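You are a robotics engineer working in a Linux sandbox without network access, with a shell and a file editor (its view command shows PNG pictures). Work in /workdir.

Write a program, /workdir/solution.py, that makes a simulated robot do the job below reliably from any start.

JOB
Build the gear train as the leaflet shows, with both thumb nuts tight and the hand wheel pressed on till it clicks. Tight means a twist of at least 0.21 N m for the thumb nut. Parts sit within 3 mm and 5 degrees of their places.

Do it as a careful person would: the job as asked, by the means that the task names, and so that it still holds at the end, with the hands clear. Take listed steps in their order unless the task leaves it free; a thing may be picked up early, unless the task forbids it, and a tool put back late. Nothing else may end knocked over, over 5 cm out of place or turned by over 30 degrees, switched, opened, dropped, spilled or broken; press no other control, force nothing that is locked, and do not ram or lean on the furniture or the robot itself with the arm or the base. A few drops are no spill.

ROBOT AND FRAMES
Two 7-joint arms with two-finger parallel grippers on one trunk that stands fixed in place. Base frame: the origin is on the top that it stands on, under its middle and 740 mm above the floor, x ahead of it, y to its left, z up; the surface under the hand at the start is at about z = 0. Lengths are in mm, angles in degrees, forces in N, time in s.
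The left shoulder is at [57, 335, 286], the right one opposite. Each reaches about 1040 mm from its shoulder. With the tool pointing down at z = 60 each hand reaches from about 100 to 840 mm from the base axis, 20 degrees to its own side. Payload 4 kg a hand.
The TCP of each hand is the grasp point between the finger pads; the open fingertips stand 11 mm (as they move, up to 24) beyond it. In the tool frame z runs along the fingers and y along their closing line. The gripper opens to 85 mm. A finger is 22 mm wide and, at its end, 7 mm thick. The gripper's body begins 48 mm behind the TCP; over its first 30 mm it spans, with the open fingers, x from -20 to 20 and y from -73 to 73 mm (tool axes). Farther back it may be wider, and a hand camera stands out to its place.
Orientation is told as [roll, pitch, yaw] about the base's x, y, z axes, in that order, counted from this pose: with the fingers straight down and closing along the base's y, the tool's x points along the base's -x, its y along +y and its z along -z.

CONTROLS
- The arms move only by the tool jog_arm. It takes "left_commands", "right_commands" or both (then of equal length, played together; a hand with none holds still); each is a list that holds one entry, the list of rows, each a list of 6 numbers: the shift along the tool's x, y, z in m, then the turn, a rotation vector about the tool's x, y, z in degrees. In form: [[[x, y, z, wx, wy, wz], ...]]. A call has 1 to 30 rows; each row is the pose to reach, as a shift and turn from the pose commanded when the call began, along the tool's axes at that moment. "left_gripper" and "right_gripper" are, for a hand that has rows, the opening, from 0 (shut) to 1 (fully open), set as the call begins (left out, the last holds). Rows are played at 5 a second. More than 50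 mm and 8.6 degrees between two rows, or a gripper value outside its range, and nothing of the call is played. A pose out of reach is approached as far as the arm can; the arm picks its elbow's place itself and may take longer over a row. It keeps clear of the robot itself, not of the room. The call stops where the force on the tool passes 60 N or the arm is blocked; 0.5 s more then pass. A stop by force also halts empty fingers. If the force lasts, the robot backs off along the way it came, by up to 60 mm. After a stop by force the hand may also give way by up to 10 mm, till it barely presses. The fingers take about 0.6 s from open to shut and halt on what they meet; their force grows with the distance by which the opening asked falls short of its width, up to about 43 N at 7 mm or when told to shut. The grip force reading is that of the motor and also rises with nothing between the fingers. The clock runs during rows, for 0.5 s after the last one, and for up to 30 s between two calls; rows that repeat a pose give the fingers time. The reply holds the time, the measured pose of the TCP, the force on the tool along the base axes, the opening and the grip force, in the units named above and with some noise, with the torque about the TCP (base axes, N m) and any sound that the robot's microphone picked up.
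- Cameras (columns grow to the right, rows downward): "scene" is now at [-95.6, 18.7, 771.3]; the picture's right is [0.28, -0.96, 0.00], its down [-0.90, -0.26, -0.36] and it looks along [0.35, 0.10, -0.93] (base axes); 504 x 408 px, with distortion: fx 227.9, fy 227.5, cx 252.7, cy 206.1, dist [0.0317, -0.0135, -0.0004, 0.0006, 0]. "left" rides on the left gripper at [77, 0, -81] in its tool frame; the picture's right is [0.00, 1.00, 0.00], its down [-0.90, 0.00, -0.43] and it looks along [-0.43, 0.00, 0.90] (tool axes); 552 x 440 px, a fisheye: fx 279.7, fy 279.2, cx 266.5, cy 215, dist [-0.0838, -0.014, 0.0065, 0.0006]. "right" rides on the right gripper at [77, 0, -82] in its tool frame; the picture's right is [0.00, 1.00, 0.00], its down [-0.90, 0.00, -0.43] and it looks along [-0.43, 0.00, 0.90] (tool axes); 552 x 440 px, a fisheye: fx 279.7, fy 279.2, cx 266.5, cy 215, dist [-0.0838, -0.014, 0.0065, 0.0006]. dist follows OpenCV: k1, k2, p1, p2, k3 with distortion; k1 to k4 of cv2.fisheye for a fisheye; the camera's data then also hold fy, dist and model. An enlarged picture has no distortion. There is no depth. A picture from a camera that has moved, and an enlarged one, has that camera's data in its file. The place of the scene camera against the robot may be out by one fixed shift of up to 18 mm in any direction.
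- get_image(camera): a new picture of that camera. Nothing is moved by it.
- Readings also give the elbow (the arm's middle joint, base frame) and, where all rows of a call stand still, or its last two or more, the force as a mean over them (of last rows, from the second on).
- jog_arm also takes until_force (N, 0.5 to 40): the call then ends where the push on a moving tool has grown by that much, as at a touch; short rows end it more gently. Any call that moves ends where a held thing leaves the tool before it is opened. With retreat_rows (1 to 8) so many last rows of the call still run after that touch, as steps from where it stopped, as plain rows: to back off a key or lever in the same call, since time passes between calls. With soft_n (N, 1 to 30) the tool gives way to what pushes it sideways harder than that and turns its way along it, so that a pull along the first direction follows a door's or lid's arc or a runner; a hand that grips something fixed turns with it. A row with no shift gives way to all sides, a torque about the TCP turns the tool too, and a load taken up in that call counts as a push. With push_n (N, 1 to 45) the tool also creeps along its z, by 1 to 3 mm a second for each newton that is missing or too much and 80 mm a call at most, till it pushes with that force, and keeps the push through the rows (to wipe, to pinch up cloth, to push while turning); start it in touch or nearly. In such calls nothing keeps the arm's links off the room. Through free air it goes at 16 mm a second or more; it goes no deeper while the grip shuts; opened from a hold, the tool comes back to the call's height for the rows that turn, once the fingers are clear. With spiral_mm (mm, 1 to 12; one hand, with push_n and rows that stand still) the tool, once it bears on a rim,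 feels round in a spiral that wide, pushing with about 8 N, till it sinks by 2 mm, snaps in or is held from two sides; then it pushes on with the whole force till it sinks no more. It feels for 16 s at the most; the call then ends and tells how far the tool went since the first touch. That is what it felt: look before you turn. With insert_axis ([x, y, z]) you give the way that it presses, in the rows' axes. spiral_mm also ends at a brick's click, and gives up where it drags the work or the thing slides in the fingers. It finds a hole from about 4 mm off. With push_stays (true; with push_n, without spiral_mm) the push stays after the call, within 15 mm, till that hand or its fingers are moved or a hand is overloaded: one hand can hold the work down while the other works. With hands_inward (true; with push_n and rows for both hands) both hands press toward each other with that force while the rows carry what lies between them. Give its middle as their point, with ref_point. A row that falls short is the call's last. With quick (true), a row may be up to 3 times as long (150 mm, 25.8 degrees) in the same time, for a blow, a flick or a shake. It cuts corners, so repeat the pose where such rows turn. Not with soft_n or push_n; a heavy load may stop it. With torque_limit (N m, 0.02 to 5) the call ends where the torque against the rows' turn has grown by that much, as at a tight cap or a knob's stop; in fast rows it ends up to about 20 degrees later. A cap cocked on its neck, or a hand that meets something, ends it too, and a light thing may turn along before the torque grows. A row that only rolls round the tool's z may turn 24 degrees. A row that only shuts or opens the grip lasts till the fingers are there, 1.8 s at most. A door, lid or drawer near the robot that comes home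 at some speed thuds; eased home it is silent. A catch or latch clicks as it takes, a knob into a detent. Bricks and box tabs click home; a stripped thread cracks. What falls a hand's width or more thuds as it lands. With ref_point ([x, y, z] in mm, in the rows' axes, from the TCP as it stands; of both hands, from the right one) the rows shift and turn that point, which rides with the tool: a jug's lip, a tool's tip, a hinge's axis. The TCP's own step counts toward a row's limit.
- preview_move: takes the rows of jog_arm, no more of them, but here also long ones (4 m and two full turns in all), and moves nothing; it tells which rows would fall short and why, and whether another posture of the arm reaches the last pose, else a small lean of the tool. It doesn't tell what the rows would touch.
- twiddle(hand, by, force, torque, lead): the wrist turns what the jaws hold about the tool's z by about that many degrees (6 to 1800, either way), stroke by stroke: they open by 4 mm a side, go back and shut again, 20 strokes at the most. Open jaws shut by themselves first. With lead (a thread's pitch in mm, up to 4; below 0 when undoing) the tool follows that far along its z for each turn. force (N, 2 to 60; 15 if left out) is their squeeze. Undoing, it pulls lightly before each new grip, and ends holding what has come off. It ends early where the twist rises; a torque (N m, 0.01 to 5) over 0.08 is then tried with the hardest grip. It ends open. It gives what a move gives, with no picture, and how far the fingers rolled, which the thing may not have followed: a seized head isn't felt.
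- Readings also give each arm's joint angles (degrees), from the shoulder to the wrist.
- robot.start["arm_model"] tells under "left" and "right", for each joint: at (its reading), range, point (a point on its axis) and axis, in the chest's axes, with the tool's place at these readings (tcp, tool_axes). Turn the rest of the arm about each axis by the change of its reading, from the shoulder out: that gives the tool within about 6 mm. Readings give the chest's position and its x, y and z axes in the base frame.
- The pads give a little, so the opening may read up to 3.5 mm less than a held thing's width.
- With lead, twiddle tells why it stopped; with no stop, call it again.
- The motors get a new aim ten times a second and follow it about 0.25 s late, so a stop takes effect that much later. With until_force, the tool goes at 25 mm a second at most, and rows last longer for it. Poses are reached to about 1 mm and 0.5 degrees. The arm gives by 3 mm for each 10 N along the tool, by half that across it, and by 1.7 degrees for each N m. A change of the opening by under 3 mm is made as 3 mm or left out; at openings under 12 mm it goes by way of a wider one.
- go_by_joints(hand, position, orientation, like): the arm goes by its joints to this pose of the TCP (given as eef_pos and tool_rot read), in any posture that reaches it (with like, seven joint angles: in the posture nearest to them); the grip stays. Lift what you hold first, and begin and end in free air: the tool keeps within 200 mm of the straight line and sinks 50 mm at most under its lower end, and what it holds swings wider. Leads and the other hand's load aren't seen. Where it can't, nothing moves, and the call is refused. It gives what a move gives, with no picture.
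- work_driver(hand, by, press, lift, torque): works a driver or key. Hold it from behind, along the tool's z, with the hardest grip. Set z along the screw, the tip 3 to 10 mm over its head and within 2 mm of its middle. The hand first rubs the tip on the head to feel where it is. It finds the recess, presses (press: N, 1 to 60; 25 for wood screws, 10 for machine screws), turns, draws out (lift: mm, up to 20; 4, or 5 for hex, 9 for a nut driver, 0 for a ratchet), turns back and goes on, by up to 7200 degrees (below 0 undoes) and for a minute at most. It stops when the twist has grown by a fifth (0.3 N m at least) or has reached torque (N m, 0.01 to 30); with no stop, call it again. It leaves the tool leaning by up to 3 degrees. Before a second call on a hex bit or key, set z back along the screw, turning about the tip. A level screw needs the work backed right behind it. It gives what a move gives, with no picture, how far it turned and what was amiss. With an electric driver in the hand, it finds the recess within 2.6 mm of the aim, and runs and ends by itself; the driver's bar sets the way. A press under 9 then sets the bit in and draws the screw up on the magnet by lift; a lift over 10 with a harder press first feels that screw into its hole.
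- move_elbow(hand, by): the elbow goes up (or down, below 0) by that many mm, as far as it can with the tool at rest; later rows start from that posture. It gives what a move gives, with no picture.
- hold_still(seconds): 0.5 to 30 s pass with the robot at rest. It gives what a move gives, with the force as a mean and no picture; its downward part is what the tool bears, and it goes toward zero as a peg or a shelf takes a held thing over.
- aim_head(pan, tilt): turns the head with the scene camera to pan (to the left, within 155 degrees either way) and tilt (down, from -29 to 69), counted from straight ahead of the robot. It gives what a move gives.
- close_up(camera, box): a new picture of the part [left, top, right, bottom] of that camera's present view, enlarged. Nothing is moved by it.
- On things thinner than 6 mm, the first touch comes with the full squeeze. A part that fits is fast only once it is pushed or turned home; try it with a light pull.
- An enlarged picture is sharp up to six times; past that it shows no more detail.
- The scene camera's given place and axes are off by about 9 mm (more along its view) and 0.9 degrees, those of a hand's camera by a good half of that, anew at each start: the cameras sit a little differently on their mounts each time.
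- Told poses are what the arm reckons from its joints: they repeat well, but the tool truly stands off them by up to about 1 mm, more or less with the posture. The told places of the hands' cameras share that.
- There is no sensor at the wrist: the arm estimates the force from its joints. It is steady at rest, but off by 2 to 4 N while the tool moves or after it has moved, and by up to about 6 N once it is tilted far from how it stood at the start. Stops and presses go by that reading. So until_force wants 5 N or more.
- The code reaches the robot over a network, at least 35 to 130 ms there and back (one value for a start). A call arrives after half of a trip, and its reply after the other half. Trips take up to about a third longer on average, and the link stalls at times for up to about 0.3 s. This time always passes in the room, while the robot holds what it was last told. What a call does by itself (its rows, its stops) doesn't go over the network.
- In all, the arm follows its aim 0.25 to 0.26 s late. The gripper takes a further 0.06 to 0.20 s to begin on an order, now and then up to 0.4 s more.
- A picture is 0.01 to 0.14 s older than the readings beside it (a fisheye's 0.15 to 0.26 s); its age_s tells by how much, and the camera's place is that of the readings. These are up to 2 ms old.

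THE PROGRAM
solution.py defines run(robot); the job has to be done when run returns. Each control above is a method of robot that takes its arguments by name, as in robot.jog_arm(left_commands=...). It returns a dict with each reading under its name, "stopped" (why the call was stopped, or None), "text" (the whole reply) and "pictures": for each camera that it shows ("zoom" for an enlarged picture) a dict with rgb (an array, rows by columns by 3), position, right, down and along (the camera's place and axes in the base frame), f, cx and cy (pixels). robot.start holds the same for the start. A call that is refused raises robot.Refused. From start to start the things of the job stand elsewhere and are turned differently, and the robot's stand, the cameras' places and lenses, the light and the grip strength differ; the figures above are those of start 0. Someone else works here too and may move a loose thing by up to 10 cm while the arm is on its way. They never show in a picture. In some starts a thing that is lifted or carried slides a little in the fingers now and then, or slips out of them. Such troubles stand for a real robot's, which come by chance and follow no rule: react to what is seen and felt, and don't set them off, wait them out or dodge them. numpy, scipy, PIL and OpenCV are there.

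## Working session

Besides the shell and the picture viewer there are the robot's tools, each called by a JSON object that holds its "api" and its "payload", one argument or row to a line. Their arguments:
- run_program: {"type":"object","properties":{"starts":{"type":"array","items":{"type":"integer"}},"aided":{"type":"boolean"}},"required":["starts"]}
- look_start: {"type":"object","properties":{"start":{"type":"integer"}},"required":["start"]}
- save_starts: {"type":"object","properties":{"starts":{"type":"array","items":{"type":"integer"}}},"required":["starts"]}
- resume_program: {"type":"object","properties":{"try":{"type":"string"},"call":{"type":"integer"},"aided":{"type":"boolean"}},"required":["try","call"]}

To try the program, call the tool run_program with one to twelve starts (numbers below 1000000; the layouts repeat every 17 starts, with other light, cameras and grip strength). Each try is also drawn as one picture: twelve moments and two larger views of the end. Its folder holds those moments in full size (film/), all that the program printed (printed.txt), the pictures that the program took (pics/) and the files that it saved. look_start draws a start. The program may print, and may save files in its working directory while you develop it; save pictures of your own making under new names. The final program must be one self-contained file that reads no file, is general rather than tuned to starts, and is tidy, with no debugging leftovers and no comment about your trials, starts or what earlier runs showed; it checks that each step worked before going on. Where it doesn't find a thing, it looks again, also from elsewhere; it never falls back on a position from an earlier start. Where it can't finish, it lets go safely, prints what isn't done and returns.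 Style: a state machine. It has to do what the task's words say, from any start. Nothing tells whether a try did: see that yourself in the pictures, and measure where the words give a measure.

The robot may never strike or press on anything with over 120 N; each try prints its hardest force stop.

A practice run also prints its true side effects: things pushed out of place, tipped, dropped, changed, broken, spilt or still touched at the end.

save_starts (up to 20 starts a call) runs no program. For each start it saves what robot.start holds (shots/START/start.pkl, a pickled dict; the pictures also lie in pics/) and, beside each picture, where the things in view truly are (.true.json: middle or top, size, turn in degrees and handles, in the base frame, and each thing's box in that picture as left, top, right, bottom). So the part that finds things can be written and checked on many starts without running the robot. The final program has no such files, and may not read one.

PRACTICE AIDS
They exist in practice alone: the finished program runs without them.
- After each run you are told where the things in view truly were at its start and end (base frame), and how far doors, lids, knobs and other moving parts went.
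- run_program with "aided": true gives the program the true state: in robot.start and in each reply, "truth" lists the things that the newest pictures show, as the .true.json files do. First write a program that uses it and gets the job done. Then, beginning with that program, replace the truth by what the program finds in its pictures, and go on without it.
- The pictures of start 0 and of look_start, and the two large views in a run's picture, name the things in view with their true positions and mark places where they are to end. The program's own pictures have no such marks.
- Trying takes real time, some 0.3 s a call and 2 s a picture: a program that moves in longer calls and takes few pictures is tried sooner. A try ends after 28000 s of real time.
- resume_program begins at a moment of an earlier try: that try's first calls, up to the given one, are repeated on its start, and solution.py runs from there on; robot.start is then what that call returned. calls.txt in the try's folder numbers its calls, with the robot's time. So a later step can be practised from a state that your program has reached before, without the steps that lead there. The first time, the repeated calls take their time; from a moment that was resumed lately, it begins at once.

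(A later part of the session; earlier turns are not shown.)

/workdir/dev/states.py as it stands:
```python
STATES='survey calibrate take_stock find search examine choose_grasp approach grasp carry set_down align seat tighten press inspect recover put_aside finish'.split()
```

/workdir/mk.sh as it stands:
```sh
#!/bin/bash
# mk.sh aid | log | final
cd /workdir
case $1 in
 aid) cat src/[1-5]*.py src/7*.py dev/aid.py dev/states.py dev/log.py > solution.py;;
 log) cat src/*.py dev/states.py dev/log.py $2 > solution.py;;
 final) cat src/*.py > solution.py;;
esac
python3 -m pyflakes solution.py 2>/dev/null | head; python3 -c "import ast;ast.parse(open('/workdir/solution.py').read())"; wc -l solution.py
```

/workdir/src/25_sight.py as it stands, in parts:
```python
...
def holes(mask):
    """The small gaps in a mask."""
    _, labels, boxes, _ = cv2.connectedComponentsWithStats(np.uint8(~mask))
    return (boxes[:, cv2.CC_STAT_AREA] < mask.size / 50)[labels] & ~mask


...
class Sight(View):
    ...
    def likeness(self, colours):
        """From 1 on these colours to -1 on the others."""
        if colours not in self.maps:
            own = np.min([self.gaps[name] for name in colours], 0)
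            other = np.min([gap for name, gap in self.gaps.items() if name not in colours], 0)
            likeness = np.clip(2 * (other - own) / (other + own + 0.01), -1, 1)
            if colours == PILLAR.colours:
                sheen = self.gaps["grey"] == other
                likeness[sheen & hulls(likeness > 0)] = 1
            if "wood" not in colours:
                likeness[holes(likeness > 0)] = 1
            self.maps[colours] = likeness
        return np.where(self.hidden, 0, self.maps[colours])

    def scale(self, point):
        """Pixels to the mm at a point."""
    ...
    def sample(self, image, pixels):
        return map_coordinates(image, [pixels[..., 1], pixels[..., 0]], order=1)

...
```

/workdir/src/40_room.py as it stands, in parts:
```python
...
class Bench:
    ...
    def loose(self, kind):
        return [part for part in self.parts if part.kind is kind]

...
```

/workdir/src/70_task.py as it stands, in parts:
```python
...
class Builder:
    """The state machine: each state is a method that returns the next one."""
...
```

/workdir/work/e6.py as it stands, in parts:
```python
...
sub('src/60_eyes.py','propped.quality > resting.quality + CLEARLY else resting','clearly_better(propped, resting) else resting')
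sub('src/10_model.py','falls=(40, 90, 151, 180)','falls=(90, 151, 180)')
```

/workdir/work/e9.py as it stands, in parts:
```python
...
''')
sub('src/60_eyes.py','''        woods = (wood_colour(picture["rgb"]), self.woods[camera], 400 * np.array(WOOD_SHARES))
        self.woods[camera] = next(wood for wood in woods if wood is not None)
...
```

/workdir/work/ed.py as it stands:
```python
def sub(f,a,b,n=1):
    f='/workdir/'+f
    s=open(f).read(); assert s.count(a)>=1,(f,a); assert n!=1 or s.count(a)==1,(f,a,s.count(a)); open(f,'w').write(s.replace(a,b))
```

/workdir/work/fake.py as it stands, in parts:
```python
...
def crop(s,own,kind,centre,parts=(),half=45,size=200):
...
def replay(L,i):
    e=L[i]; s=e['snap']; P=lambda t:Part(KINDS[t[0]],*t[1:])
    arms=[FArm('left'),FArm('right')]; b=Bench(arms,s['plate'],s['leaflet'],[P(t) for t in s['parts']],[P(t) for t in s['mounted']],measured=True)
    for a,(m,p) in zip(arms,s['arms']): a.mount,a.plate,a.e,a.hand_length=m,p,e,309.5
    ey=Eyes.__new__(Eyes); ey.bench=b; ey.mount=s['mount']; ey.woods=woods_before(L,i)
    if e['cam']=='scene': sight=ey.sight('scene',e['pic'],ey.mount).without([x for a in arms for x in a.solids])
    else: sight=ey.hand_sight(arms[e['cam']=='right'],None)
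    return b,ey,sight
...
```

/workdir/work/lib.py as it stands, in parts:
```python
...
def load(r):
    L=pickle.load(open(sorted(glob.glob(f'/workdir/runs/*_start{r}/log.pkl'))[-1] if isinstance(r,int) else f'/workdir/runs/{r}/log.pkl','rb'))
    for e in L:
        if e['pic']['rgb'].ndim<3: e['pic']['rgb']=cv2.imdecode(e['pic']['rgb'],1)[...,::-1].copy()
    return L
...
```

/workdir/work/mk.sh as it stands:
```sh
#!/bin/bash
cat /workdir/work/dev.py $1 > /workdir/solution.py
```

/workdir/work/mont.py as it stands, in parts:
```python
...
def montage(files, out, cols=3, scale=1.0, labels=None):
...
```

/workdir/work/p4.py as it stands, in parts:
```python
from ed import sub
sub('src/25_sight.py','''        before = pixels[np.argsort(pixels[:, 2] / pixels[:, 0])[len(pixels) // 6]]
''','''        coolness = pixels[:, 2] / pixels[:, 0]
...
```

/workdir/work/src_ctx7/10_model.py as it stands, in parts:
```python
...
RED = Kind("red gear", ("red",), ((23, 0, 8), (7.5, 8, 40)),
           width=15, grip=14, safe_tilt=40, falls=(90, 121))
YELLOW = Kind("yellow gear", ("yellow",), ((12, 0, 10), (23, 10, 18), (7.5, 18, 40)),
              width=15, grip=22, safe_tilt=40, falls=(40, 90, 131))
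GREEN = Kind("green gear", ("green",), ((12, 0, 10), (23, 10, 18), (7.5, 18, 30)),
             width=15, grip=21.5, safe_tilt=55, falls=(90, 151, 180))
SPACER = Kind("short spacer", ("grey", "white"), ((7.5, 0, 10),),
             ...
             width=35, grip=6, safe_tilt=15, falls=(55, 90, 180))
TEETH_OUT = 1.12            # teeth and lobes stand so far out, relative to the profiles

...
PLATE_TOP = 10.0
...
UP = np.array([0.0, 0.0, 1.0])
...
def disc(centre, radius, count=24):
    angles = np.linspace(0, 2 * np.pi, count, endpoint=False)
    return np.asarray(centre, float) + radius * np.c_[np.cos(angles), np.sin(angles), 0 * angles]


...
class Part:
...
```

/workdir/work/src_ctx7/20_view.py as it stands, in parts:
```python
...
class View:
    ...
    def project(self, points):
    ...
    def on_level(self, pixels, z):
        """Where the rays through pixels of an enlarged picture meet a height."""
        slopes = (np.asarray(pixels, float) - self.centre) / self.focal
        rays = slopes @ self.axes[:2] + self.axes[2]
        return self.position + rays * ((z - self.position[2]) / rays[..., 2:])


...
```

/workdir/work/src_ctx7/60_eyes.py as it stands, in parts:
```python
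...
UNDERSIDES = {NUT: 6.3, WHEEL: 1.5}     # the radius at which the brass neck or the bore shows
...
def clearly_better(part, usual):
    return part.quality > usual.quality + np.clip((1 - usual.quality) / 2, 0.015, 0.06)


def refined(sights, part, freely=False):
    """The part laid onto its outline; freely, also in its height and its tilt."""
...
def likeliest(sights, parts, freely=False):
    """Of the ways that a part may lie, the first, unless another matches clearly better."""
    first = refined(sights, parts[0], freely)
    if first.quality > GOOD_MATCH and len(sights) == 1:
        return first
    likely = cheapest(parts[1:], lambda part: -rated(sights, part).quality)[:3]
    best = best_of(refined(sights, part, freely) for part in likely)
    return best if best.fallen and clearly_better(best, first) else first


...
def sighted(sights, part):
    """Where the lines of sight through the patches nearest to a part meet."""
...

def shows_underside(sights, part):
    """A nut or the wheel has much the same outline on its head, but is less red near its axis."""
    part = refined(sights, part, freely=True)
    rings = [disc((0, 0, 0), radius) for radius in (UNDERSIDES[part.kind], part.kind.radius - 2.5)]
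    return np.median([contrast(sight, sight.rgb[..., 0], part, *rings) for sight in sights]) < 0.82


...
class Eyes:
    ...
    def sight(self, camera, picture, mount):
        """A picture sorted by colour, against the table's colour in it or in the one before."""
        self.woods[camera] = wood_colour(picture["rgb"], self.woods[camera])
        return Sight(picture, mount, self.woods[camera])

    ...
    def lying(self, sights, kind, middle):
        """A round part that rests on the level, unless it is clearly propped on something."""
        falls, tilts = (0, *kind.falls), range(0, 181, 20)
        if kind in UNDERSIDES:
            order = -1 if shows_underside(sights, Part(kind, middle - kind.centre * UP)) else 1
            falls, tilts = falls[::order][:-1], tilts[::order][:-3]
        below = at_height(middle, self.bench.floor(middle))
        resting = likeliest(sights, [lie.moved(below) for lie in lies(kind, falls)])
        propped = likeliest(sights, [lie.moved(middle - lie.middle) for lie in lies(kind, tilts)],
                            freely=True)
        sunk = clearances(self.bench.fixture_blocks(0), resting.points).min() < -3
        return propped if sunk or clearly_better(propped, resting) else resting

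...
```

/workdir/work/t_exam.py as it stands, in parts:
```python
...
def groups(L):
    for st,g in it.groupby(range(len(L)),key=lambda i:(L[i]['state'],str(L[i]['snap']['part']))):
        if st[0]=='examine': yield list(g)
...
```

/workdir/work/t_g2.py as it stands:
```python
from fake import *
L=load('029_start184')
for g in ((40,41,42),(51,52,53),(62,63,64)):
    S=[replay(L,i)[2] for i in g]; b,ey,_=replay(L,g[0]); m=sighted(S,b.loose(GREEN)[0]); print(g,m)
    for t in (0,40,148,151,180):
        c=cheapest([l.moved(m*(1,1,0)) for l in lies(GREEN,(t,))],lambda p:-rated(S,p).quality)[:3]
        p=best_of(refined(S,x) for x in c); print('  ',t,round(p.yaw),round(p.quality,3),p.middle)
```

```bash
cd /workdir; cat dev/log.py; cat dev/fault.py; cat dev/fault2.py; cat work/ex_before.txt | head -70; cat work/ed.py work/lib.py; cat work/t_appr.py
```

```text
# ======== dev logging
import pickle, time as _time
np.set_printoptions(precision=1,suppress=True,linewidth=200)
LOG=[]; DET=open('detail.txt','w'); CUR={}
def det(*a): print(*a,file=DET); DET.flush()
_call=Link.__call__
CAP=1500
def _snap(b):
    P=lambda p:(p.kind.name,p.foot.copy(),p.yaw,p.tilt,p.quality,p.checked)
    return dict(parts=[P(p) for p in b.bench.parts],mounted=[P(p) for p in b.bench.mounted],part=b.part and P(b.part),plate=b.bench.plate,leaflet=b.bench.leaflet,arms=[(a.mount.copy(),a.plate) for a in b.arms],mount=b.eyes.mount.copy(),woods=dict(b.eyes.woods))
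def _logged(self,control,**k):
    CUR['all']=CUR.get('all',0)+1
    if CUR['all']>CAP or _time.process_time()>900: raise RuntimeError('dev cap')
    r=_call(self,control,**k); b=CUR.get('b')
    st=CUR.get('state','')
    if control=='preview_move':
        if 'fall short' in r['text']: det('     preview',r['text'][:170])
        return r
    if control in('close_up','get_image'):
        for n,p in r['pictures'].items():
            LOG.append(dict(state=st,tag=st,cam=k['camera'],pic=dict(p,rgb=cv2.imencode('.jpg',p['rgb'][...,::-1],[cv2.IMWRITE_JPEG_QUALITY,98,cv2.IMWRITE_JPEG_SAMPLING_FACTOR,cv2.IMWRITE_JPEG_SAMPLING_FACTOR_444])[1]),snap=_snap(b),truth=r.get('truth'),read={a:v for a,v in self.readings.items() if a not in('pictures','truth','text')},step=len(STEPS)-len(b.steps),grip=b.grip and dict(width=b.grip.hold.width,foot=b.grip.foot.copy(),lean=b.grip.lean,sense=b.grip.sense),kind=b.part.kind.name if b.part else None))
        CUR['n']=CUR.get('n',0)+1; det('   pic',len(LOG)-1,k['camera'])
        return r
    CUR['n']=CUR.get('n',0)+1
    side='left' if 'left_commands' in k else 'right' if 'right_commands' in k else k.get('hand')
    if control in('move_elbow','go_by_joints'): det('  ',control,np.array(r[side+'_joint angles']),r['stopped'] or '')
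    elif side:
        arm=[a for a in b.arms if a.side==side][0]; s=''
        if b.part is not None and r.get('truth'):
            c=[t for t in r['truth'] if t['name']==b.part.kind.name]
            if c:
                t=min(c,key=lambda t:np.linalg.norm(np.array(t['centre'])-arm.position)); v=arm.axes.T@(np.array(t['centre'])-arm.position)
                s=f"| {t['centre']} rel {v} tilt {t['tilt']} z {t['foot_top_z']}"
                if b.grip is not None and st in('carry','grasp','set_down','seat','align') and arm.opening<b.part.kind.width+4:
                    if CUR.get('g') is not b.grip: CUR['g']=b.grip; CUR['v']=v
                    if np.linalg.norm(v-CUR['v'])>2: s+=' !!SLIDE'; print('SLIDE',b.part.kind.name,st,v-CUR['v'],t['tilt']); CUR['v']=v
        ex=[x[:90] for x in r['text'].split('\n') if not x.startswith(('left_','right_','chest','head pan','time')) and 'allow' not in x and 'stopped in' not in x]
        opts={a:v for a,v in k.items() if 'commands' not in a and a!='hand'}
        det(f"  {CUR['n']} {r['time']} {side[0]} {arm.pose} w{arm.opening}/{r[side+'_grasp_force']:.0f} F{np.array(r[side+'_wrist_force'])}",opts or '',(r['stopped'] or '')[-150:-60] if control=='jog_arm' and 'commanded' in (r['stopped'] or '') else r['stopped'] or '',ex or '',s)
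    return r
Link.__call__=_logged
def _wrap(name):
    f=getattr(Builder,name)
    def g(self):
        CUR['b']=self; CUR['state']=name; det(name.upper(),self.steps[0].kind.name if self.steps else '', 'cpu',round(_time.process_time()))
        try: r=f(self)
        except Setback as e: det('SETBACK',e); raise
        if name in('approach','examine','search','take_stock','inspect'):
            ps=self.bench.parts if name=='take_stock' else self.candidates() if self.steps and name!='inspect' else []
            T=[t for t in (LOG[-1]['truth'] or [])]
            for p in ps:
                c=sorted([t for t in T if t['name']==p.kind.name],key=lambda t:distance(t['centre'],p.foot))[:1]
                det('   part',p.kind.name,p.foot,f'yaw {p.yaw:.0f} tilt {p.tilt:.0f} q {p.quality:.2f}','checked'*p.checked,*[f"| err {p.place((0,0,p.kind.height/2))-t['centre']} tilt {t['tilt']}" for t in c])
            if name in('examine','search'): print(name[0].upper(),end=' ')
        if name=='choose_grasp':
            p=self.plan; det('  plan',p.arm.side,self.part.foot,np.array(list(vars(p.hold).values())),round(p.goal_heading),p.spot)
            if self.part.fallen or p.hold.room<16: print(('R' if p.hold.rights(self.part) else 'M')+'t'*(p.hold.room<16),end=' ')
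        return r
    setattr(Builder,name,g)
for _n in STATES: 
    if hasattr(Builder,_n): _wrap(_n)
_run=run
def run(robot):
    try: _run(robot)
    finally:
        pickle.dump(LOG,open('log.pkl','wb')); det('END cpu',_time.process_time()); print('calls',CUR.get('n'),'cpu',round(_time.process_time()))
_park=Arm.park
def _p(self):
    _park(self); det('   parked',self.side,np.array(self.reading('joint angles')))
Arm.park=_p

# ======== practice only: drop parts on purpose, skip the long nut turning
CAP=2000
STEPS=tuple(replace(s,seat=66) if s.kind is NUT else s for s in STEPS)
Arm.twist=lambda self,by,torque: True
_carry=Builder.carry; DONE=set(); RNG={}
def _dropping(self):
    n=len(self.steps)
    rng=RNG.setdefault(0,np.random.default_rng(int(abs(self.arms[0].mount[0])*1e6)))
    if n in DONE: return _carry(self)
    DONE.add(n)
    if rng.random()>DROP.get(self.step.kind.name,0.6): return _carry(self)
    CUR['state']='drop'
    arm=self.arm; way=self.bench.way_to(arm,self.grip.lifted(self.goal()),self.grip.body)
    poses=subdivide([arm.pose,*way],20,6)
    k=min(int(rng.integers(0,FAR)),len(poses)-1); lean=np.array([0,0,0,0,rng.uniform(-14,14)])
    if not arm.in_range(poses[k]+lean,10): lean*=0
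    arm.follow([*poses[:k],poses[k]+lean])
    rows=arm.rows(poses[k:k+3]+lean); arm.jog(rows+rows[-1:]*8,self.grip.hold.width+10)
    print('DROP',self.step.kind.name,'at',to_local(self.bench.plate,poses[k][:3]).round())
    det('DROP'); raise Setback('dropped')
Builder.carry=_dropping
def _frun(self):
    state=self.survey
    while self.steps:
        while state and self.steps and self.patience>0:
            self.patience-=1
            try: state=state()
            except Setback as s:
                if str(s)!='dropped': print(f'{self.step.kind.name}: {s}')
                self.patience-=8; state=self.recover
        if self.steps:
            print('FAILED',self.step.kind.name); det('FAILED')
            if self.holding() or self.step.kind in (PILLAR,BRIDGE): break
            self.bench.mounted.append(Part(self.step.kind,np.array([-300,0,0.]))); self.steps.pop(0); self.begin_step(); state=self.recover
    self.finish()
Builder.run=_frun
DROP={'red gear':.2,'yellow gear':.2,'green gear':.3,'blue pinion':.9,'long pillar':.7,'bearing bridge':.9,'hand wheel':1}; FAR=6

# ======== practice only: few steps, repeated drops
_S=STEPS
STEPS=tuple(_S[i] for i in (4,8,9,10,0,1,2,3,5,6,7))
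COUNT={}
def _dropping2(self):
    n=len(self.steps)
    if self.plan.spot is None and self.step.kind in (NUT,WHEEL) and COUNT.get(n,0)<2:
        COUNT[n]=COUNT.get(n,0)+1; DONE.discard(n); self.patience=STATES_PER_STEP; return _dropping(self)
    return _carry(self)
Builder.carry=_dropping2
DROP={'thumb nut':1,'hand wheel':1}; FAR=5
_begin=Builder.begin_step
def _b2(self):
    if len(self.steps)<=7: self.steps.clear()
    _begin(self)
Builder.begin_step=_b2
022_start123 29 2 red gear tilt 0/0 q 0.92 err [-1.   0.7 -0. ] 0.5s 
022_start124 32 3 yellow gear tilt 131/131 q 0.83 err [ 0.1  0.2 -0.2] 1.0s 
022_start124 37 2 yellow gear tilt 0/0 q 0.92 err [-0.4  0.5 -0. ] 0.7s 
022_start125 29 3 red gear tilt -0/0 q 0.92 err [ 0.4 -0.2 -0. ] 0.8s 
022_start125 65 3 green gear tilt -0/0 q 0.92 err [-0.5 -0.2 -0. ] 0.9s 
022_start127 24 3 yellow gear tilt -0/0 q 0.93 err [-0.5  0.6 -0. ] 0.8s 
022_start127 38 3 yellow gear tilt -0/0 q 0.92 err [-0.5  0.  -0. ] 0.8s 
022_start128 29 3 red gear tilt 0/0 q 0.92 err [ 0.6  0.1 -0. ] 0.6s 
022_start128 43 3 yellow gear tilt -0/0 q 0.92 err [ 0.7 -0.1 -0. ] 0.8s 
022_start131 29 3 red gear tilt -0/14 q 0.92 err [-3.1 -3.3  3.2] 0.8s <<<
022_start131 43 3 yellow gear tilt 0/0 q 0.92 err [-0.4  0.3 -0. ] 0.9s 
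022_start131 71 3 green gear tilt -0/0 q 0.92 err [-0.2 -0.3 -0. ] 0.8s 
022_start133 34 3 yellow gear tilt -0/0 q 0.93 err [ 0.5 -0.2 -0. ] 1.0s 
022_start133 93 3 green gear tilt -0/0 q 0.92 err [ 0.5  0.4 -0. ] 0.9s 
022_start135 29 3 red gear tilt 121/120 q 0.75 err [ 1.2 -0.5  0.7] 0.7s <<<
022_start135 34 3 red gear tilt 0/0 q 0.92 err [ 1.8 -0.2 -0. ] 0.7s 
022_start135 70 3 green gear tilt -0/0 q 0.91 err [ 1.4  0.3 -0. ] 0.8s 
023_start143 29 3 red gear tilt 121/120 q 0.93 err [0.  0.1 0.7] 0.7s 
023_start143 34 3 red gear tilt 121/120 q 0.93 err [-0.3  0.3  0.7] 0.8s 
023_start143 39 3 red gear tilt -0/0 q 0.93 err [ 0.   0.4 -0. ] 0.8s 
024_start137 49 3 green gear tilt 0/29 q 0.89 err [ 1.1 -2.  -5. ] 0.9s <<<
024_start137 60 3 green gear tilt 0/23 q 0.91 err [ 0.8 -1.5 -4. ] 0.9s <<<
024_start138 29 3 red gear tilt 121/120 q 0.84 err [0.2 0.1 0.7] 0.7s 
024_start138 34 3 red gear tilt 0/0 q 0.93 err [ 0.4 -0.2 -0. ] 0.8s 
024_start138 48 3 yellow gear tilt -0/0 q 0.93 err [-0.2 -0.3 -0. ] 1.0s 
024_start138 65 3 green gear tilt 0/0 q 0.92 err [ 0.4  0.6 -0. ] 0.8s 
024_start147 38 3 green gear tilt -0/0 q 0.92 err [-0.6 -0.7 -0. ] 0.9s 
026_start158 26 3 yellow gear tilt 131/130 q 0.93 err [ 0.7 -0.3  0.8] 1.0s 
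026_start158 31 3 yellow gear tilt 131/130 q 0.94 err [0.5 0.5 0.8] 1.0s 
026_start158 36 3 yellow gear tilt -0/0 q 0.93 err [ 0.   0.5 -0. ] 1.0s 
027_start171 30 3 green gear tilt -0/0 q 0.92 err [-0.2 -0.  -0. ] 0.8s 
029_start184 40 3 green gear tilt 0/148 q 0.90 err [-0.8 -0.7 -1. ] 0.8s <<<
029_start184 51 3 green gear tilt 0/148 q 0.90 err [-1.7  0.  -1. ] 0.7s <<<
029_start184 62 3 green gear tilt -0/180 q 0.91 err [ 0.1  0.  -0. ] 0.8s <<<
029_start184 95 3 green gear tilt -0/180 q 0.91 err [ 0.1 -0.2 -0. ] 0.7s <<<
def sub(f,a,b,n=1):
    f='/workdir/'+f
    s=open(f).read(); assert s.count(a)>=1,(f,a); assert n!=1 or s.count(a)==1,(f,a,s.count(a)); open(f,'w').write(s.replace(a,b))
import glob,pickle,sys,os
src=''.join(open(f).read() for f in sorted(glob.glob('/workdir/src/*.py')))
exec(compile(src,'solution_src','exec'))
sys.path.insert(0,'/workdir/work')
from mont import montage
np.set_printoptions(precision=2,suppress=True,linewidth=200)
KINDS={k.name:k for k in (RED,YELLOW,GREEN,SPACER,PINION,PILLAR,BRIDGE,NUT,WHEEL)}
def load(r):
    L=pickle.load(open(sorted(glob.glob(f'/workdir/runs/*_start{r}/log.pkl'))[-1] if isinstance(r,int) else f'/workdir/runs/{r}/log.pkl','rb'))
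    for e in L:
        if e['pic']['rgb'].ndim<3: e['pic']['rgb']=cv2.imdecode(e['pic']['rgb'],1)[...,::-1].copy()
    return L
FULL=[54,57,61,62,64,66]; PART=[20,22,27,28]; SURV=[68,69,70,72,73,75,76,77,80,82,84]
def tparts(truth): return [Part(KINDS[t['name']],np.array([*t['centre'][:2],t['foot_top_z'][0]]),t['yaw'] if t['name']=='bearing bridge' else 0) for t in truth or [] if t['name'] in KINDS and t['tilt']<3]
def tplate(L):
    t=[t for e in L[:8] for t in e['truth'] if t['name']=='bearing bridge'][0]
    return np.array([*(np.array([*t['centre'][:2],0])-85*direction(t['yaw']+90)),t['yaw']])
def tleaf(L):
    t=([t for e in L for t in e['truth'] or [] if t['name']=='leaflet']+[None])[0]
    if t is None: return np.full(4,np.nan)
    return np.array([*(np.array([*t['centre'][:2],0])-93.5*direction(t['yaw']+90)),t['yaw']])
# replay approach pictures: position error and wrong tilt, per kind
from fake import *
from multiprocessing import Pool
def one(r):
    L=load(r); out=[]
    if 'snap' not in L[0]: return []
    for i,e in enumerate(L):
        if e['state']!='approach' or KINDS[e['kind']].name not in os.environ.get('K',e['kind']): continue
        b,ey,s=replay(L,i); k=KINDS[e['kind']]; was=Part(k,*e['snap']['part'][1:])
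        T=[t for t in e['truth'] or [] if t['name']==k.name and distance(t['centre'],was.middle)<25]
        if not T: continue
        ey.follow(s,k); ey.discover(ey.focus(s,k),k)
        c=[p for p in b.loose(k) if distance(p.middle,was.middle)<25]; t=T[0]
        out.append((r,i,k.name,t['tilt'],c and round(c[0].tilt),c and distance(c[0].place((0,0,k.height/2)),t['centre']),c and c[0].quality))
    return out
if __name__=='__main__':
    runs=[f.split('/')[-2] for pat in sys.argv[1:] for f in sorted(glob.glob(f'/workdir/runs/{pat}*/log.pkl'))]
    with Pool(4) as p: R=sum(p.map(one,runs),[])
    for k in KINDS:
        g=np.array([x[5:] for x in R if x[2]==k and x[4]!=[] and x[3]<5])
        if len(g): print(k,len(g),'err',np.percentile(g[:,0],[50,90,100]),'q',np.percentile(g[:,1],[0,10,50]))
    for x in R:
        if x[4]==[] or abs(x[3]-x[4])>12 and not(x[2] in('short spacer','long pillar') and abs(180-x[3]-x[4])<12) or x[5]>3: print(x)
```

```bash
cd /workdir; sed -i 's/seat tighten/seat bed leave tighten/' dev/states.py; cp -r src work/src_ctx8; cd work; cat show.py; cat > t_g3.py <<'E'
from fake import *
L=load('029_start184'); ims=[];labs=[]
for g in ((40,41,42),(51,52,53),(62,63,64)):
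    for i in g:
        b,ey,s=replay(L,i); t=[t for t in L[i]['truth'] if t['name']=='green gear'][0]
        ims.append(crop(s,s,GREEN,np.array(t['centre']),[],40,330)); labs.append(f"{i} {t['tilt']} {t['foot_top_z']}")
montage(ims,'m.png',3,1,labs)
E
python3 t_g3.py
```

```text
import sys; sys.path.insert(0,'/workdir/work')
from lib import *
def show(run,idx,cols=3,scale=1.0,out='/workdir/work/m.png'):
    L=load(int(run) if run.isdigit() else run)
    montage([L[i]['pic']['rgb'][...,::-1].copy() for i in idx],out,cols,scale,[f"{i} {L[i]['tag']} {L[i]['kind']}" for i in idx])
if __name__=='__main__':
    show(sys.argv[1],[int(x) for x in sys.argv[4:]],int(sys.argv[2]),float(sys.argv[3]))
```

View /workdir/work/m.png

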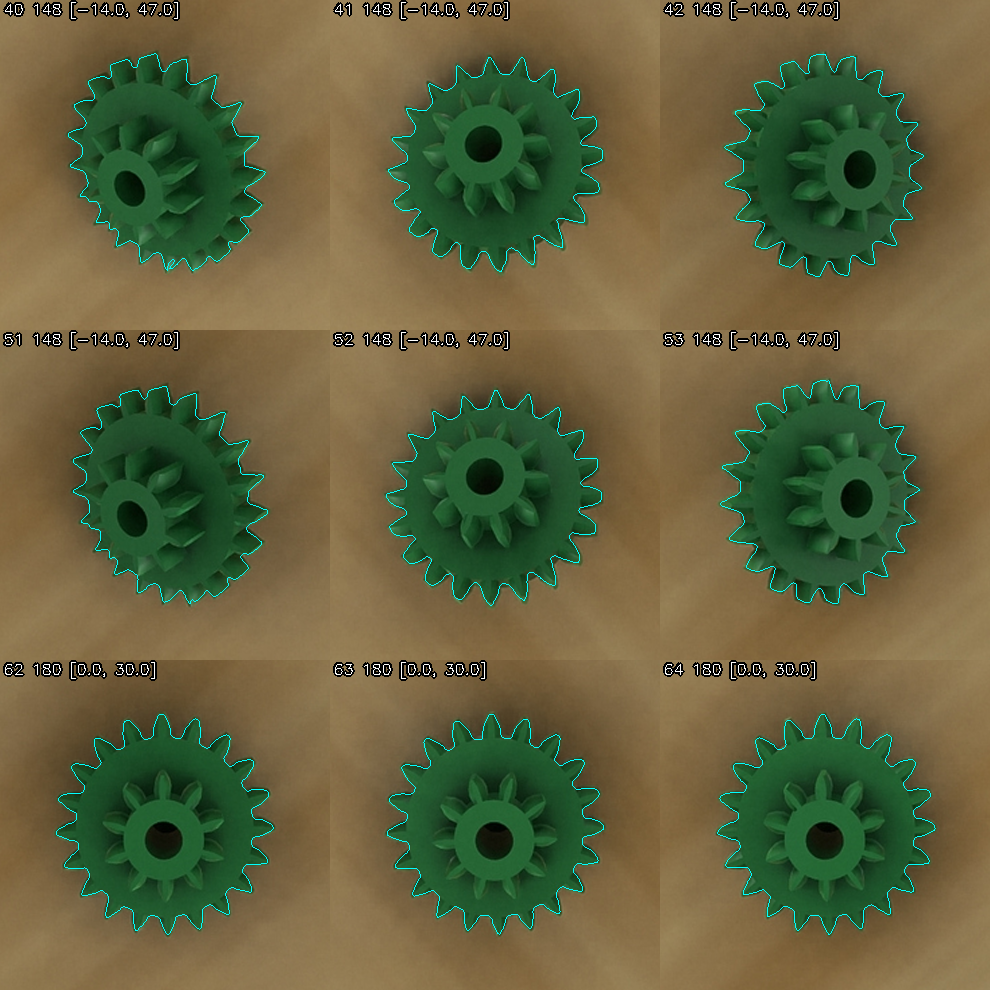

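```bash
cd /workdir/work; python3 - <<'E'
from ed import sub
sub('src/25_sight.py','''                likeness[holes(likeness > 0)] = 1
            self.maps''','''                likeness[holes(likeness > 0)] = 1
            if colours in (gear.colours for gear in GEARS):     # evens out their teeth
                scale = self.scale(self.on_level(self.centre, PLATE_TOP))
                likeness = cv2.GaussianBlur(likeness, (0, 0), SIG * scale)
            self.maps''')
sub('src/10_model.py','''TEETH_OUT = 1.12 ''','''GEARS = (RED, YELLOW, GREEN)
import os; SIG=float(os.environ.get('SIG',2))
TEETH_OUT = 1.12 ''')
E
for s in 2 3; do echo SIG $s; SIG=$s python3 t_g2.py;  SIG=$s K="red gear,yellow gear,green gear" python3 t_appr.py 02; done
```

```text
SIG 2
(40, 41, 42) [457.85 355.7   14.05]
   0 0 0.937 [457.21 355.5   13.02]
   40 23 0.983 [458.27 355.82  17.69]
   148 203 0.973 [458.93 356.17  18.37]
   151 202 0.966 [458.73 356.08  18.49]
   180 0 0.938 [457.49 355.6   16.98]
(51, 52, 53) [459.89 358.26  13.6 ]
   0 0 0.936 [459.25 358.08  13.02]
   40 18 0.982 [460.32 358.33  17.69]
   148 198 0.971 [461.02 358.61  18.37]
   151 198 0.964 [460.8  358.55  18.49]
   180 0 0.936 [459.55 358.16  16.98]
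(62, 63, 64) [456.16 354.05  14.05]
   0 0 0.979 [455.97 353.99  13.02]
   40 3 0.935 [456.3  354.02  17.69]
   148 180 0.965 [457.32 354.01  18.37]
   151 200 0.973 [457.18 354.39  18.49]
   180 0 0.987 [456.1  354.    16.98]
red gear 129 err [0.74 1.31 1.92] q [0.91 0.94 0.97]
yellow gear 115 err [0.68 1.41 4.16] q [0.84 0.97 0.98]
green gear 96 err [0.74 1.48 1.97] q [0.97 0.98 0.98]
('022_start131', 32, 'red gear', 14, 0, 4.135044661265374, np.float64(0.9572846253415792))
('022_start131', 33, 'red gear', 14, 0, 4.388185583024458, np.float64(0.9354752199098906))
('024_start137', 52, 'green gear', 29, 0, 2.8271570051450614, np.float64(0.9769673704414588))
('024_start137', 53, 'green gear', 29, 0, 4.178996243633679, np.float64(0.9394769005133219))
('024_start137', 63, 'green gear', 23, 0, 1.6452746954173982, np.float64(0.8820326678765881))
('024_start137', 64, 'green gear', 23, 0, 3.568651131110871, np.float64(0.8421827411167513))
('026_start158', 24, 'yellow gear', 0, 131, 4.039417791991926, np.float64(0.8379863706309079))
('026_start158', 25, 'yellow gear', 0, 131, 4.156996517504853, np.float64(0.8558846386322425))
('029_start184', 43, 'green gear', 148, 0, 1.4837083882578832, np.float64(0.9749254540525888))
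('029_start184', 44, 'green gear', 148, 0, 2.8440346145388973, np.float64(0.9390918606389872))
('029_start184', 54, 'green gear', 148, 0, 2.224189269433324, np.float64(0.9875809935205183))
('029_start184', 55, 'green gear', 148, 0, 3.4903785869478607, np.float64(0.9476103869859553))
('029_start184', 65, 'green gear', 180, 0, 1.127803030375617, np.float64(0.9829833950871415))
('029_start184', 66, 'green gear', 180, 0, 1.661051190551238, np.float64(0.979063847472596))
('029_start184', 87, 'green gear', 180, 0, 1.391641752091758, np.float64(0.9836176550230166))
('029_start184', 88, 'green gear', 180, 0, 2.050973834133774, np.float64(0.9768403639371381))
('029_start184', 98, 'green gear', 180, 0, 1.4542120119727768, np.float64(0.9804374405651406))
('029_start184', 99, 'green gear', 180, 0, 1.7837010056481015, np.float64(0.9714964370546318))
('029_start184', 109, 'green gear', 180, 0, 0.8288232178101717, np.float64(0.9823273518216422))
('029_start184', 110, 'green gear', 180, 0, 1.6121189585811573, np.float64(0.9751382643303872))
('029_start184', 131, 'green gear', 180, 0, 0.6732347105610696, np.float64(0.9800577637188832))
('029_start184', 132, 'green gear', 180, 0, 1.1008196938956487, np.float64(0.9719932415134914))
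SIG 3
(40, 41, 42) [457.83 355.73  13.94]
   0 0 0.944 [457.23 355.5   13.02]
   40 23 0.993 [458.27 355.85  17.69]
   148 202 0.982 [459.   356.17  18.37]
   151 200 0.974 [458.83 356.02  18.49]
   180 0 0.944 [457.54 355.64  16.98]
(51, 52, 53) [459.83 358.3   13.45]
   0 0 0.943 [459.21 358.09  13.02]
   40 17 0.993 [460.29 358.35  17.69]
   148 197 0.98 [461.06 358.62  18.37]
   151 196 0.972 [460.86 358.52  18.49]
   180 0 0.941 [459.56 358.21  16.98]
(62, 63, 64) [456.17 354.05  14.27]
   0 0 0.997 [455.95 354.    13.02]
   40 2 0.949 [456.24 354.01  17.69]
   148 180 0.979 [457.03 354.01  18.37]
   151 181 0.987 [456.95 354.03  18.49]
   180 0 0.998 [456.08 354.    16.98]
red gear 129 err [0.76 1.39 2.13] q [0.85 0.92 0.96]
yellow gear 115 err [0.67 1.38 4.11] q [0.85 0.98 0.99]
green gear 96 err [0.73 1.51 2.04] q [0.97 0.98 0.98]
('022_start131', 32, 'red gear', 14, 0, 4.250929773713902, np.float64(0.9420560747663551))
('022_start131', 33, 'red gear', 14, 0, 4.557829160434811, np.float64(0.9241660409739354))
('024_start137', 52, 'green gear', 29, 0, 2.819962439118929, np.float64(0.993247630177899))
('024_start137', 53, 'green gear', 29, 0, 4.153863635908683, np.float64(0.9526002971768202))
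('024_start137', 63, 'green gear', 23, 0, 1.980328961677625, np.float64(0.8764117876152149))
('024_start137', 64, 'green gear', 23, 0, 3.853197963495261, np.float64(0.8345578790525613))
('024_start138', 32, 'red gear', 120, 121, 3.513566077989198, np.float64(0.6952935468219311))
('024_start138', 33, 'red gear', 120, 90, 3.923369749233845, np.float64(0.6855293380664021))
('026_start158', 24, 'yellow gear', 0, 131, 4.018187036313833, np.float64(0.8455049944506104))
('026_start158', 25, 'yellow gear', 0, 131, 4.114710446883995, np.float64(0.8668644215669168))
('029_start184', 43, 'green gear', 148, 0, 1.4488663308106773, np.float64(0.9893033461327482))
('029_start184', 44, 'green gear', 148, 0, 2.908261482882115, np.float64(0.9526018555869302))
('029_start184', 54, 'green gear', 148, 0, 2.199513141244789, np.float64(0.999863481228669))
('029_start184', 55, 'green gear', 148, 0, 3.525827358153775, np.float64(0.9586933183375083))
('029_start184', 65, 'green gear', 180, 0, 1.2107854405260878, np.float64(0.992545554942021))
('029_start184', 66, 'green gear', 180, 0, 1.768551845247761, np.float64(0.9869939932097154))
('029_start184', 87, 'green gear', 180, 0, 1.484420236493768, np.float64(0.9936045720506191))
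('029_start184', 88, 'green gear', 180, 0, 2.1391213024957865, np.float64(0.9859404290772755))
('029_start184', 98, 'green gear', 180, 0, 1.5746497983645547, np.float64(0.9909774436090225))
('029_start184', 99, 'green gear', 180, 0, 1.9519602996609187, np.float64(0.981186986799709))
('029_start184', 109, 'green gear', 180, 0, 0.9319068386011041, np.float64(0.9921928502944802))
('029_start184', 110, 'green gear', 180, 0, 1.7416096660216147, np.float64(0.9822663685059025))
('029_start184', 131, 'green gear', 180, 0, 0.7678605309322857, np.float64(0.9903181189488244))
('029_start184', 132, 'green gear', 180, 0, 1.2690239260585083, np.float64(0.9802699361219864))
```

```bash
cd /workdir/work; cp src_ctx8/10_model.py src_ctx8/25_sight.py ../src/; python3 - <<'E'
from ed import sub
sub('src/10_model.py','safe_tilt=55, falls=(90, 151, 180))','safe_tilt=65, falls=(90, 148))')
sub('src/60_eyes.py','''    return best if best.fallen and clearly_better(best, first) else first''','''    return best if first.directed or best.fallen and clearly_better(best, first) else first''')
sub('src/60_eyes.py','''    """Of the ways that a part may lie, the first, unless another matches clearly better."""''','''    """The best of the ways that a part may lie; it has to beat a level first one clearly."""''')
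sub('src/60_eyes.py','''def shows_underside(sights, part):
    """A nut or the wheel has much the same outline on its head, but is less red near its axis."""
    part = refined(sights, part, freely=True)
''','''def roughness(sight, part):
    """How uneven the brightness is round a gear's hub."""
    image, scale = np.log(np.float32(sight.rgb[..., 1]) + 10), sight.scale(part.middle)
    fine, coarse = (cv2.GaussianBlur(image, (0, 0), width * scale) for width in (0.5, 1.2))
    points = np.concatenate([disc(part.middle, radius) for radius in range(8, 17)])
    return np.median(sight.sample(np.abs(fine - coarse), sight.project(points)))


def shows_underside(sights, part):
    """Tells the sides of the parts that have much the same outline upside down.

    The green gear then shows its small teeth; a nut or the wheel is less red near its axis.
    """
    part = refined(sights, part, freely=True)
    if part.kind is GREEN:
        return np.median([roughness(sight, part) for sight in sights]) > 0.018
''')
sub('src/60_eyes.py','if kind in UNDERSIDES:','if kind in (GREEN, *UNDERSIDES):')
E
python3 t_exam.py $(cd ../runs; ls -d 02[1-79]*/log.pkl | cut -d/ -f1) | grep green
cat > t_g4.py <<'E'
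from fake import *
from t_exam import groups
for r in [f.split('/')[-2] for f in sorted(glob.glob('/workdir/runs/02[1-79]*/log.pkl'))]:
    L=load(r)
    for g in groups(L):
        t=L[g[0]]['snap']['part']
        if t[0]!='green gear' or len(g)<2: continue
        S=[replay(L,i)[2] for i in g][:3]; b,ey,_=replay(L,g[0]); m=sighted(S,b.loose(GREEN)[0])
        p=refined(S,Part(GREEN,m-GREEN.centre*UP),True)
        print(r,g[0],[x['tilt'] for x in L[g[0]]['truth'] or [] if x['name']==t[0]],np.array([roughness(s,p) for s in S])*100)
E
python3 t_g4.py
```

```text
022_start125 65 3 green gear tilt -0/0 q 0.92 err [-0.5 -0.2 -0. ] 0.6s 
022_start131 71 3 green gear tilt -0/0 q 0.92 err [-0.2 -0.3 -0. ] 0.7s 
022_start133 93 3 green gear tilt -0/0 q 0.92 err [ 0.5  0.4 -0. ] 0.8s 
022_start135 70 3 green gear tilt -0/0 q 0.91 err [ 1.4  0.3 -0. ] 0.8s 
024_start137 49 3 green gear tilt 0/29 q 0.89 err [ 1.1 -2.  -5. ] 0.8s <<<
024_start137 60 3 green gear tilt 0/23 q 0.91 err [ 0.8 -1.5 -4. ] 0.8s <<<
024_start138 65 3 green gear tilt 0/0 q 0.92 err [ 0.4  0.6 -0. ] 1.1s 
024_start147 38 3 green gear tilt -0/0 q 0.92 err [-0.6 -0.7 -0. ] 0.8s 
027_start171 30 3 green gear tilt -0/0 q 0.92 err [-0.2 -0.  -0. ] 0.9s 
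029_start184 40 3 green gear tilt 148/148 q 0.92 err [-0.2 -0.3  0.7] 0.9s 
029_start184 51 3 green gear tilt 148/148 q 0.92 err [-1.2  0.4  0.7] 0.8s 
029_start184 62 3 green gear tilt 148/180 q 0.90 err [0.6 0.1 1.7] 0.8s <<<
029_start184 95 3 green gear tilt 148/180 q 0.90 err [ 0.7 -0.3  1.7] 0.8s <<<
022_start125 65 [0] [0.62 0.66 0.56]
022_start131 71 [0] [0.56 0.69 0.52]
022_start133 93 [0] [0.58 0.6  0.5 ]
022_start135 70 [0] [0.92 0.84 0.81]
024_start137 49 [29] [0.93 0.55 0.58]
024_start137 60 [23] [0.72 0.52 0.57]
024_start138 65 [0] [0.78 0.69 0.69]
024_start147 38 [0] [0.55 0.65 0.58]
027_start171 30 [0] [0.63 0.67 0.55]
029_start184 40 [148] [2.93 3.37 3.27]
029_start184 51 [148] [2.69 4.31 3.55]
029_start184 62 [180] [4.81 4.51 4.79]
029_start184 73 [] [4.5  4.71 4.56]
029_start184 84 [180] [4.57 4.45 4.05]
029_start184 95 [180] [4.17 4.85 5.6 ]
029_start184 106 [180] [4.39 4.56 5.  ]
029_start184 117 [] [4.34 4.38 5.04]
029_start184 128 [180] [4.26 4.38 5.11]
```

```bash
cd /workdir; cat > dev/fault3.py <<'E'

# ======== practice only: flip the green gear on purpose
_S=STEPS
STEPS=tuple(_S[i] for i in (2,3,0,1,4,5,6,7,8,9,10))
_su=shows_underside; N=[0]
def shows_underside(s,p):
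    N[0]+=1
    return N[0]==1 or _su(s,p)
_begin=Builder.begin_step
def _b2(self):
    if len(self.steps)<=9: self.steps.clear()
    _begin(self); self.wary=len(self.steps)==10
Builder.begin_step=_b2
E
./mk.sh log dev/fault3.py
```

```text
2090 solution.py
```

{"api": "run_program", "payload": {
  "starts": [189,190,191,192],
  "aided": true
}}

```text
start 189: the program ran to its end; ended at 421 s after 373 calls; force stops 0; side effects: none; picture: runs/032_start189/film.png
truly, at the start (base frame, mm): red gear middle [514.0, 227.0, 20.0], turned -25.0 degrees; yellow gear middle [401.0, 408.0, 20.0], turned -168.0 degrees; green gear middle [157.0, 196.0, 15.0], turned -157.0 degrees; short spacer middle [314.0, 354.0, 5.0], turned 136.0 degrees; blue pinion middle [245.0, 154.0, 32.0], turned 101.0 degrees; long pillar middle [89.0, -19.0, 21.0], turned -178.0 degrees; long pillar middle [113.0, 118.0, 21.0], turned 18.0 degrees; bearing bridge middle [325.0, 28.0, 19.0], turned -135.0 degrees; thumb nut middle [212.0, -99.0, 8.0], turned 50.0 degrees; thumb nut middle [308.0, -58.0, 8.0], turned -179.0 degrees; hand wheel middle [171.0, -191.0, 11.0], turned 143.0 degrees; leaflet middle [465.0, -104.0, 133.0], turned -133.0 degrees; cordless heat gun power switch middle [659.0, -349.0, 195.0], turned to -12.0 degrees (shut -12.0, open 12.0)
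truly, at the end (base frame, mm): red gear middle [514.0, 227.0, 20.0], turned -25.0 degrees; yellow gear middle [401.0, 408.0, 20.0], turned -168.0 degrees; green gear middle [253.0, 76.0, 37.0], turned -97.0 degrees; short spacer middle [252.0, 76.0, 17.0], turned 0.0 degrees; blue pinion middle [245.0, 154.0, 32.0], turned 101.0 degrees; long pillar middle [89.0, -19.0, 21.0], turned -178.0 degrees; long pillar middle [113.0, 118.0, 21.0], turned 18.0 degrees; bearing bridge middle [325.0, 28.0, 19.0], turned -135.0 degrees; thumb nut middle [212.0, -99.0, 8.0], turned 50.0 degrees; thumb nut middle [308.0, -58.0, 8.0], turned -179.0 degrees; hand wheel middle [171.0, -191.0, 11.0], turned 143.0 degrees; filament spool middle [247.0, -771.0, 33.0], turned 45.0 degrees; build plate middle [439.0, -623.0, 20.0], turned 45.0 degrees
truly, parts that move: cordless heat gun power switch turns from -12 (shut) to 12 (open) degrees: -12 at the start, -12 to -12 on the way, -12 at the end
E R E R green gear: preview_move was refused: -404.80902724775314 is not a number from -400 to 400
E calls 208 cpu 17

start 190: the program ran to its end; ended at 418 s after 270 calls; force stops 0; side effects: none; picture: runs/032_start190/film.png
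truly, at the start (base frame, mm): red gear middle [330.0, 368.0, 20.0], turned -55.0 degrees; yellow gear middle [243.0, 577.0, 20.0], turned -163.0 degrees; green gear middle [227.0, 460.0, 15.0], turned -154.0 degrees; short spacer middle [138.0, 327.0, 5.0], turned -103.0 degrees; blue pinion middle [373.0, 96.0, 32.0], turned -89.0 degrees; long pillar middle [354.0, 305.0, 21.0], turned -85.0 degrees; long pillar middle [357.0, 140.0, 21.0], turned -163.0 degrees; bearing bridge middle [310.0, 200.0, 19.0], turned -90.0 degrees; thumb nut middle [48.0, 201.0, 8.0], turned -26.0 degrees; thumb nut middle [322.0, 5.0, 8.0], turned -163.0 degrees; hand wheel middle [171.0, -153.0, 11.0], turned -86.0 degrees; leaflet middle [510.0, 215.0, 133.0], turned -89.0 degrees; pliers middle [748.0, 401.0, 18.0], turned 90.0 degrees
truly, at the end (base frame, mm): red gear middle [330.0, 368.0, 20.0], turned -55.0 degrees; yellow gear middle [243.0, 577.0, 20.0], turned -163.0 degrees; green gear middle [225.0, 182.0, 37.0], turned -94.0 degrees; short spacer middle [225.0, 182.0, 17.0], turned 47.0 degrees; blue pinion middle [373.0, 96.0, 32.0], turned -89.0 degrees; long pillar middle [354.0, 305.0, 21.0], turned -85.0 degrees; long pillar middle [357.0, 140.0, 21.0], turned -163.0 degrees; bearing bridge middle [310.0, 200.0, 19.0], turned -90.0 degrees; thumb nut middle [48.0, 201.0, 8.0], turned -26.0 degrees; thumb nut middle [322.0, 5.0, 8.0], turned -163.0 degrees; hand wheel middle [171.0, -153.0, 11.0], turned -86.0 degrees; stepper driver middle [104.0, -770.0, 16.0], turned -90.0 degrees; stepper driver middle [156.0, -795.0, 16.0], turned 90.0 degrees; fan bridge middle [222.0, -805.0, 24.0], turned -90.0 degrees; stepper driver middle [104.0, -820.0, 16.0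], turned 90.0 degrees; stepper driver middle [156.0, -845.0, 16.0], turned -90.0 degrees
truly, parts that move: cordless heat gun power switch turns from -12 (shut) to 12 (open) degrees: -12 at the start, -12 to -12 on the way, -12 at the end
E M green gear: the left arm was stopped in row 16 (left hand): the held thing left the tool
E R E calls 219 cpu 18

start 191: the program ran to its end; ended at 586 s after 602 calls; force stops 0; side effects: none; picture: runs/032_start191/film.png
truly, at the start (base frame, mm): red gear middle [162.0, -274.0, 20.0], turned -42.0 degrees; yellow gear middle [89.0, 84.0, 20.0], turned -88.0 degrees; green gear middle [197.0, -17.0, 15.0], turned 115.0 degrees; short spacer middle [26.0, -138.0, 5.0], turned 18.0 degrees; blue pinion middle [181.0, -183.0, 32.0], turned -146.0 degrees; long pillar middle [518.0, -190.0, 21.0], turned -30.0 degrees; long pillar middle [342.0, -377.0, 21.0], turned 58.0 degrees; bearing bridge middle [361.0, -134.0, 19.0], turned -45.0 degrees; thumb nut middle [451.0, -156.0, 8.0], turned -128.0 degrees; thumb nut middle [411.0, -451.0, 8.0], turned 109.0 degrees; hand wheel middle [579.0, -322.0, 11.0], turned 165.0 degrees; leaflet middle [501.0, 6.0, 133.0], turned -45.0 degrees; cordless heat gun power switch middle [738.0, 199.0, 195.0], turned to -12.0 degrees (shut -12.0, open 12.0)
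truly, at the end (base frame, mm): red gear middle [162.0, -274.0, 20.0], turned -42.0 degrees; yellow gear middle [89.0, 84.0, 20.0], turned -88.0 degrees; green gear middle [313.0, -207.0, 37.0], turned 141.0 degrees; short spacer middle [313.0, -207.0, 17.0], turned 72.0 degrees; blue pinion middle [181.0, -183.0, 32.0], turned -146.0 degrees; long pillar middle [518.0, -190.0, 21.0], turned -30.0 degrees; long pillar middle [342.0, -377.0, 21.0], turned 58.0 degrees; bearing bridge middle [361.0, -134.0, 19.0], turned -45.0 degrees; thumb nut middle [451.0, -156.0, 8.0], turned -128.0 degrees; thumb nut middle [411.0, -451.0, 8.0], turned 109.0 degrees; hand wheel middle [579.0, -322.0, 11.0], turned 165.0 degrees
truly, parts that move: cordless heat gun power switch turns from -12 (shut) to 12 (open) degrees: -12 at the start, -12 to -12 on the way, -12 at the end
E R E SLIDE green gear carry [ 86.  -43.3  97.1] 170
green gear: the right arm was stopped in row 7 (right hand): the held thing left the tool
E R E M E R E calls 296 cpu 26

start 192: the program ran to its end; ended at 336 s after 210 calls; force stops 0; side effects: none; picture: runs/032_start192/film.png
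truly, at the start (base frame, mm): red gear middle [225.0, 259.0, 20.0], turned 138.0 degrees; yellow gear middle [111.0, 8.0, 20.0], turned -75.0 degrees; green gear middle [180.0, 93.0, 15.0], turned 11.0 degrees; short spacer middle [188.0, -6.0, 5.0], turned 22.0 degrees; blue pinion middle [494.0, -470.0, 32.0], turned 149.0 degrees; long pillar middle [461.0, -84.0, 21.0], turned 92.0 degrees; long pillar middle [526.0, -210.0, 21.0], turned -161.0 degrees; bearing bridge middle [361.0, -64.0, 19.0], turned -45.0 degrees; thumb nut middle [497.0, -135.0, 8.0], turned 6.0 degrees; thumb nut middle [289.0, -270.0, 8.0], turned -140.0 degrees; hand wheel middle [246.0, -221.0, 11.0], turned 92.0 degrees; leaflet middle [540.0, 28.0, 133.0], turned -44.0 degrees; cordless heat gun power switch middle [738.0, 270.0, 195.0], turned to -12.0 degrees (shut -12.0, open 12.0); cordless heat gun middle [779.0, 251.0, 99.0], turned -25.0 degrees; pliers middle [528.0, 388.0, 18.0], turned 135.0 degrees
truly, at the end (base frame, mm): red gear middle [225.0, 259.0, 20.0], turned 138.0 degrees; yellow gear middle [111.0, 8.0, 20.0], turned -75.0 degrees; green gear middle [313.0, -137.0, 37.0], turned -84.0 degrees; short spacer middle [313.0, -136.0, 17.0], turned 34.0 degrees; blue pinion middle [494.0, -470.0, 32.0], turned 149.0 degrees; long pillar middle [461.0, -84.0, 21.0], turned 92.0 degrees; long pillar middle [526.0, -210.0, 21.0], turned -161.0 degrees; bearing bridge middle [361.0, -64.0, 19.0], turned -45.0 degrees; thumb nut middle [497.0, -135.0, 8.0], turned 6.0 degrees; thumb nut middle [289.0, -270.0, 8.0], turned -140.0 degrees; hand wheel middle [246.0, -221.0, 11.0], turned 92.0 degrees
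truly, parts that move: cordless heat gun power switch turns from -12 (shut) to 12 (open) degrees: -12 at the start, -12 to -12 on the way, -12 at the end
E R M E calls 173 cpu 15
```

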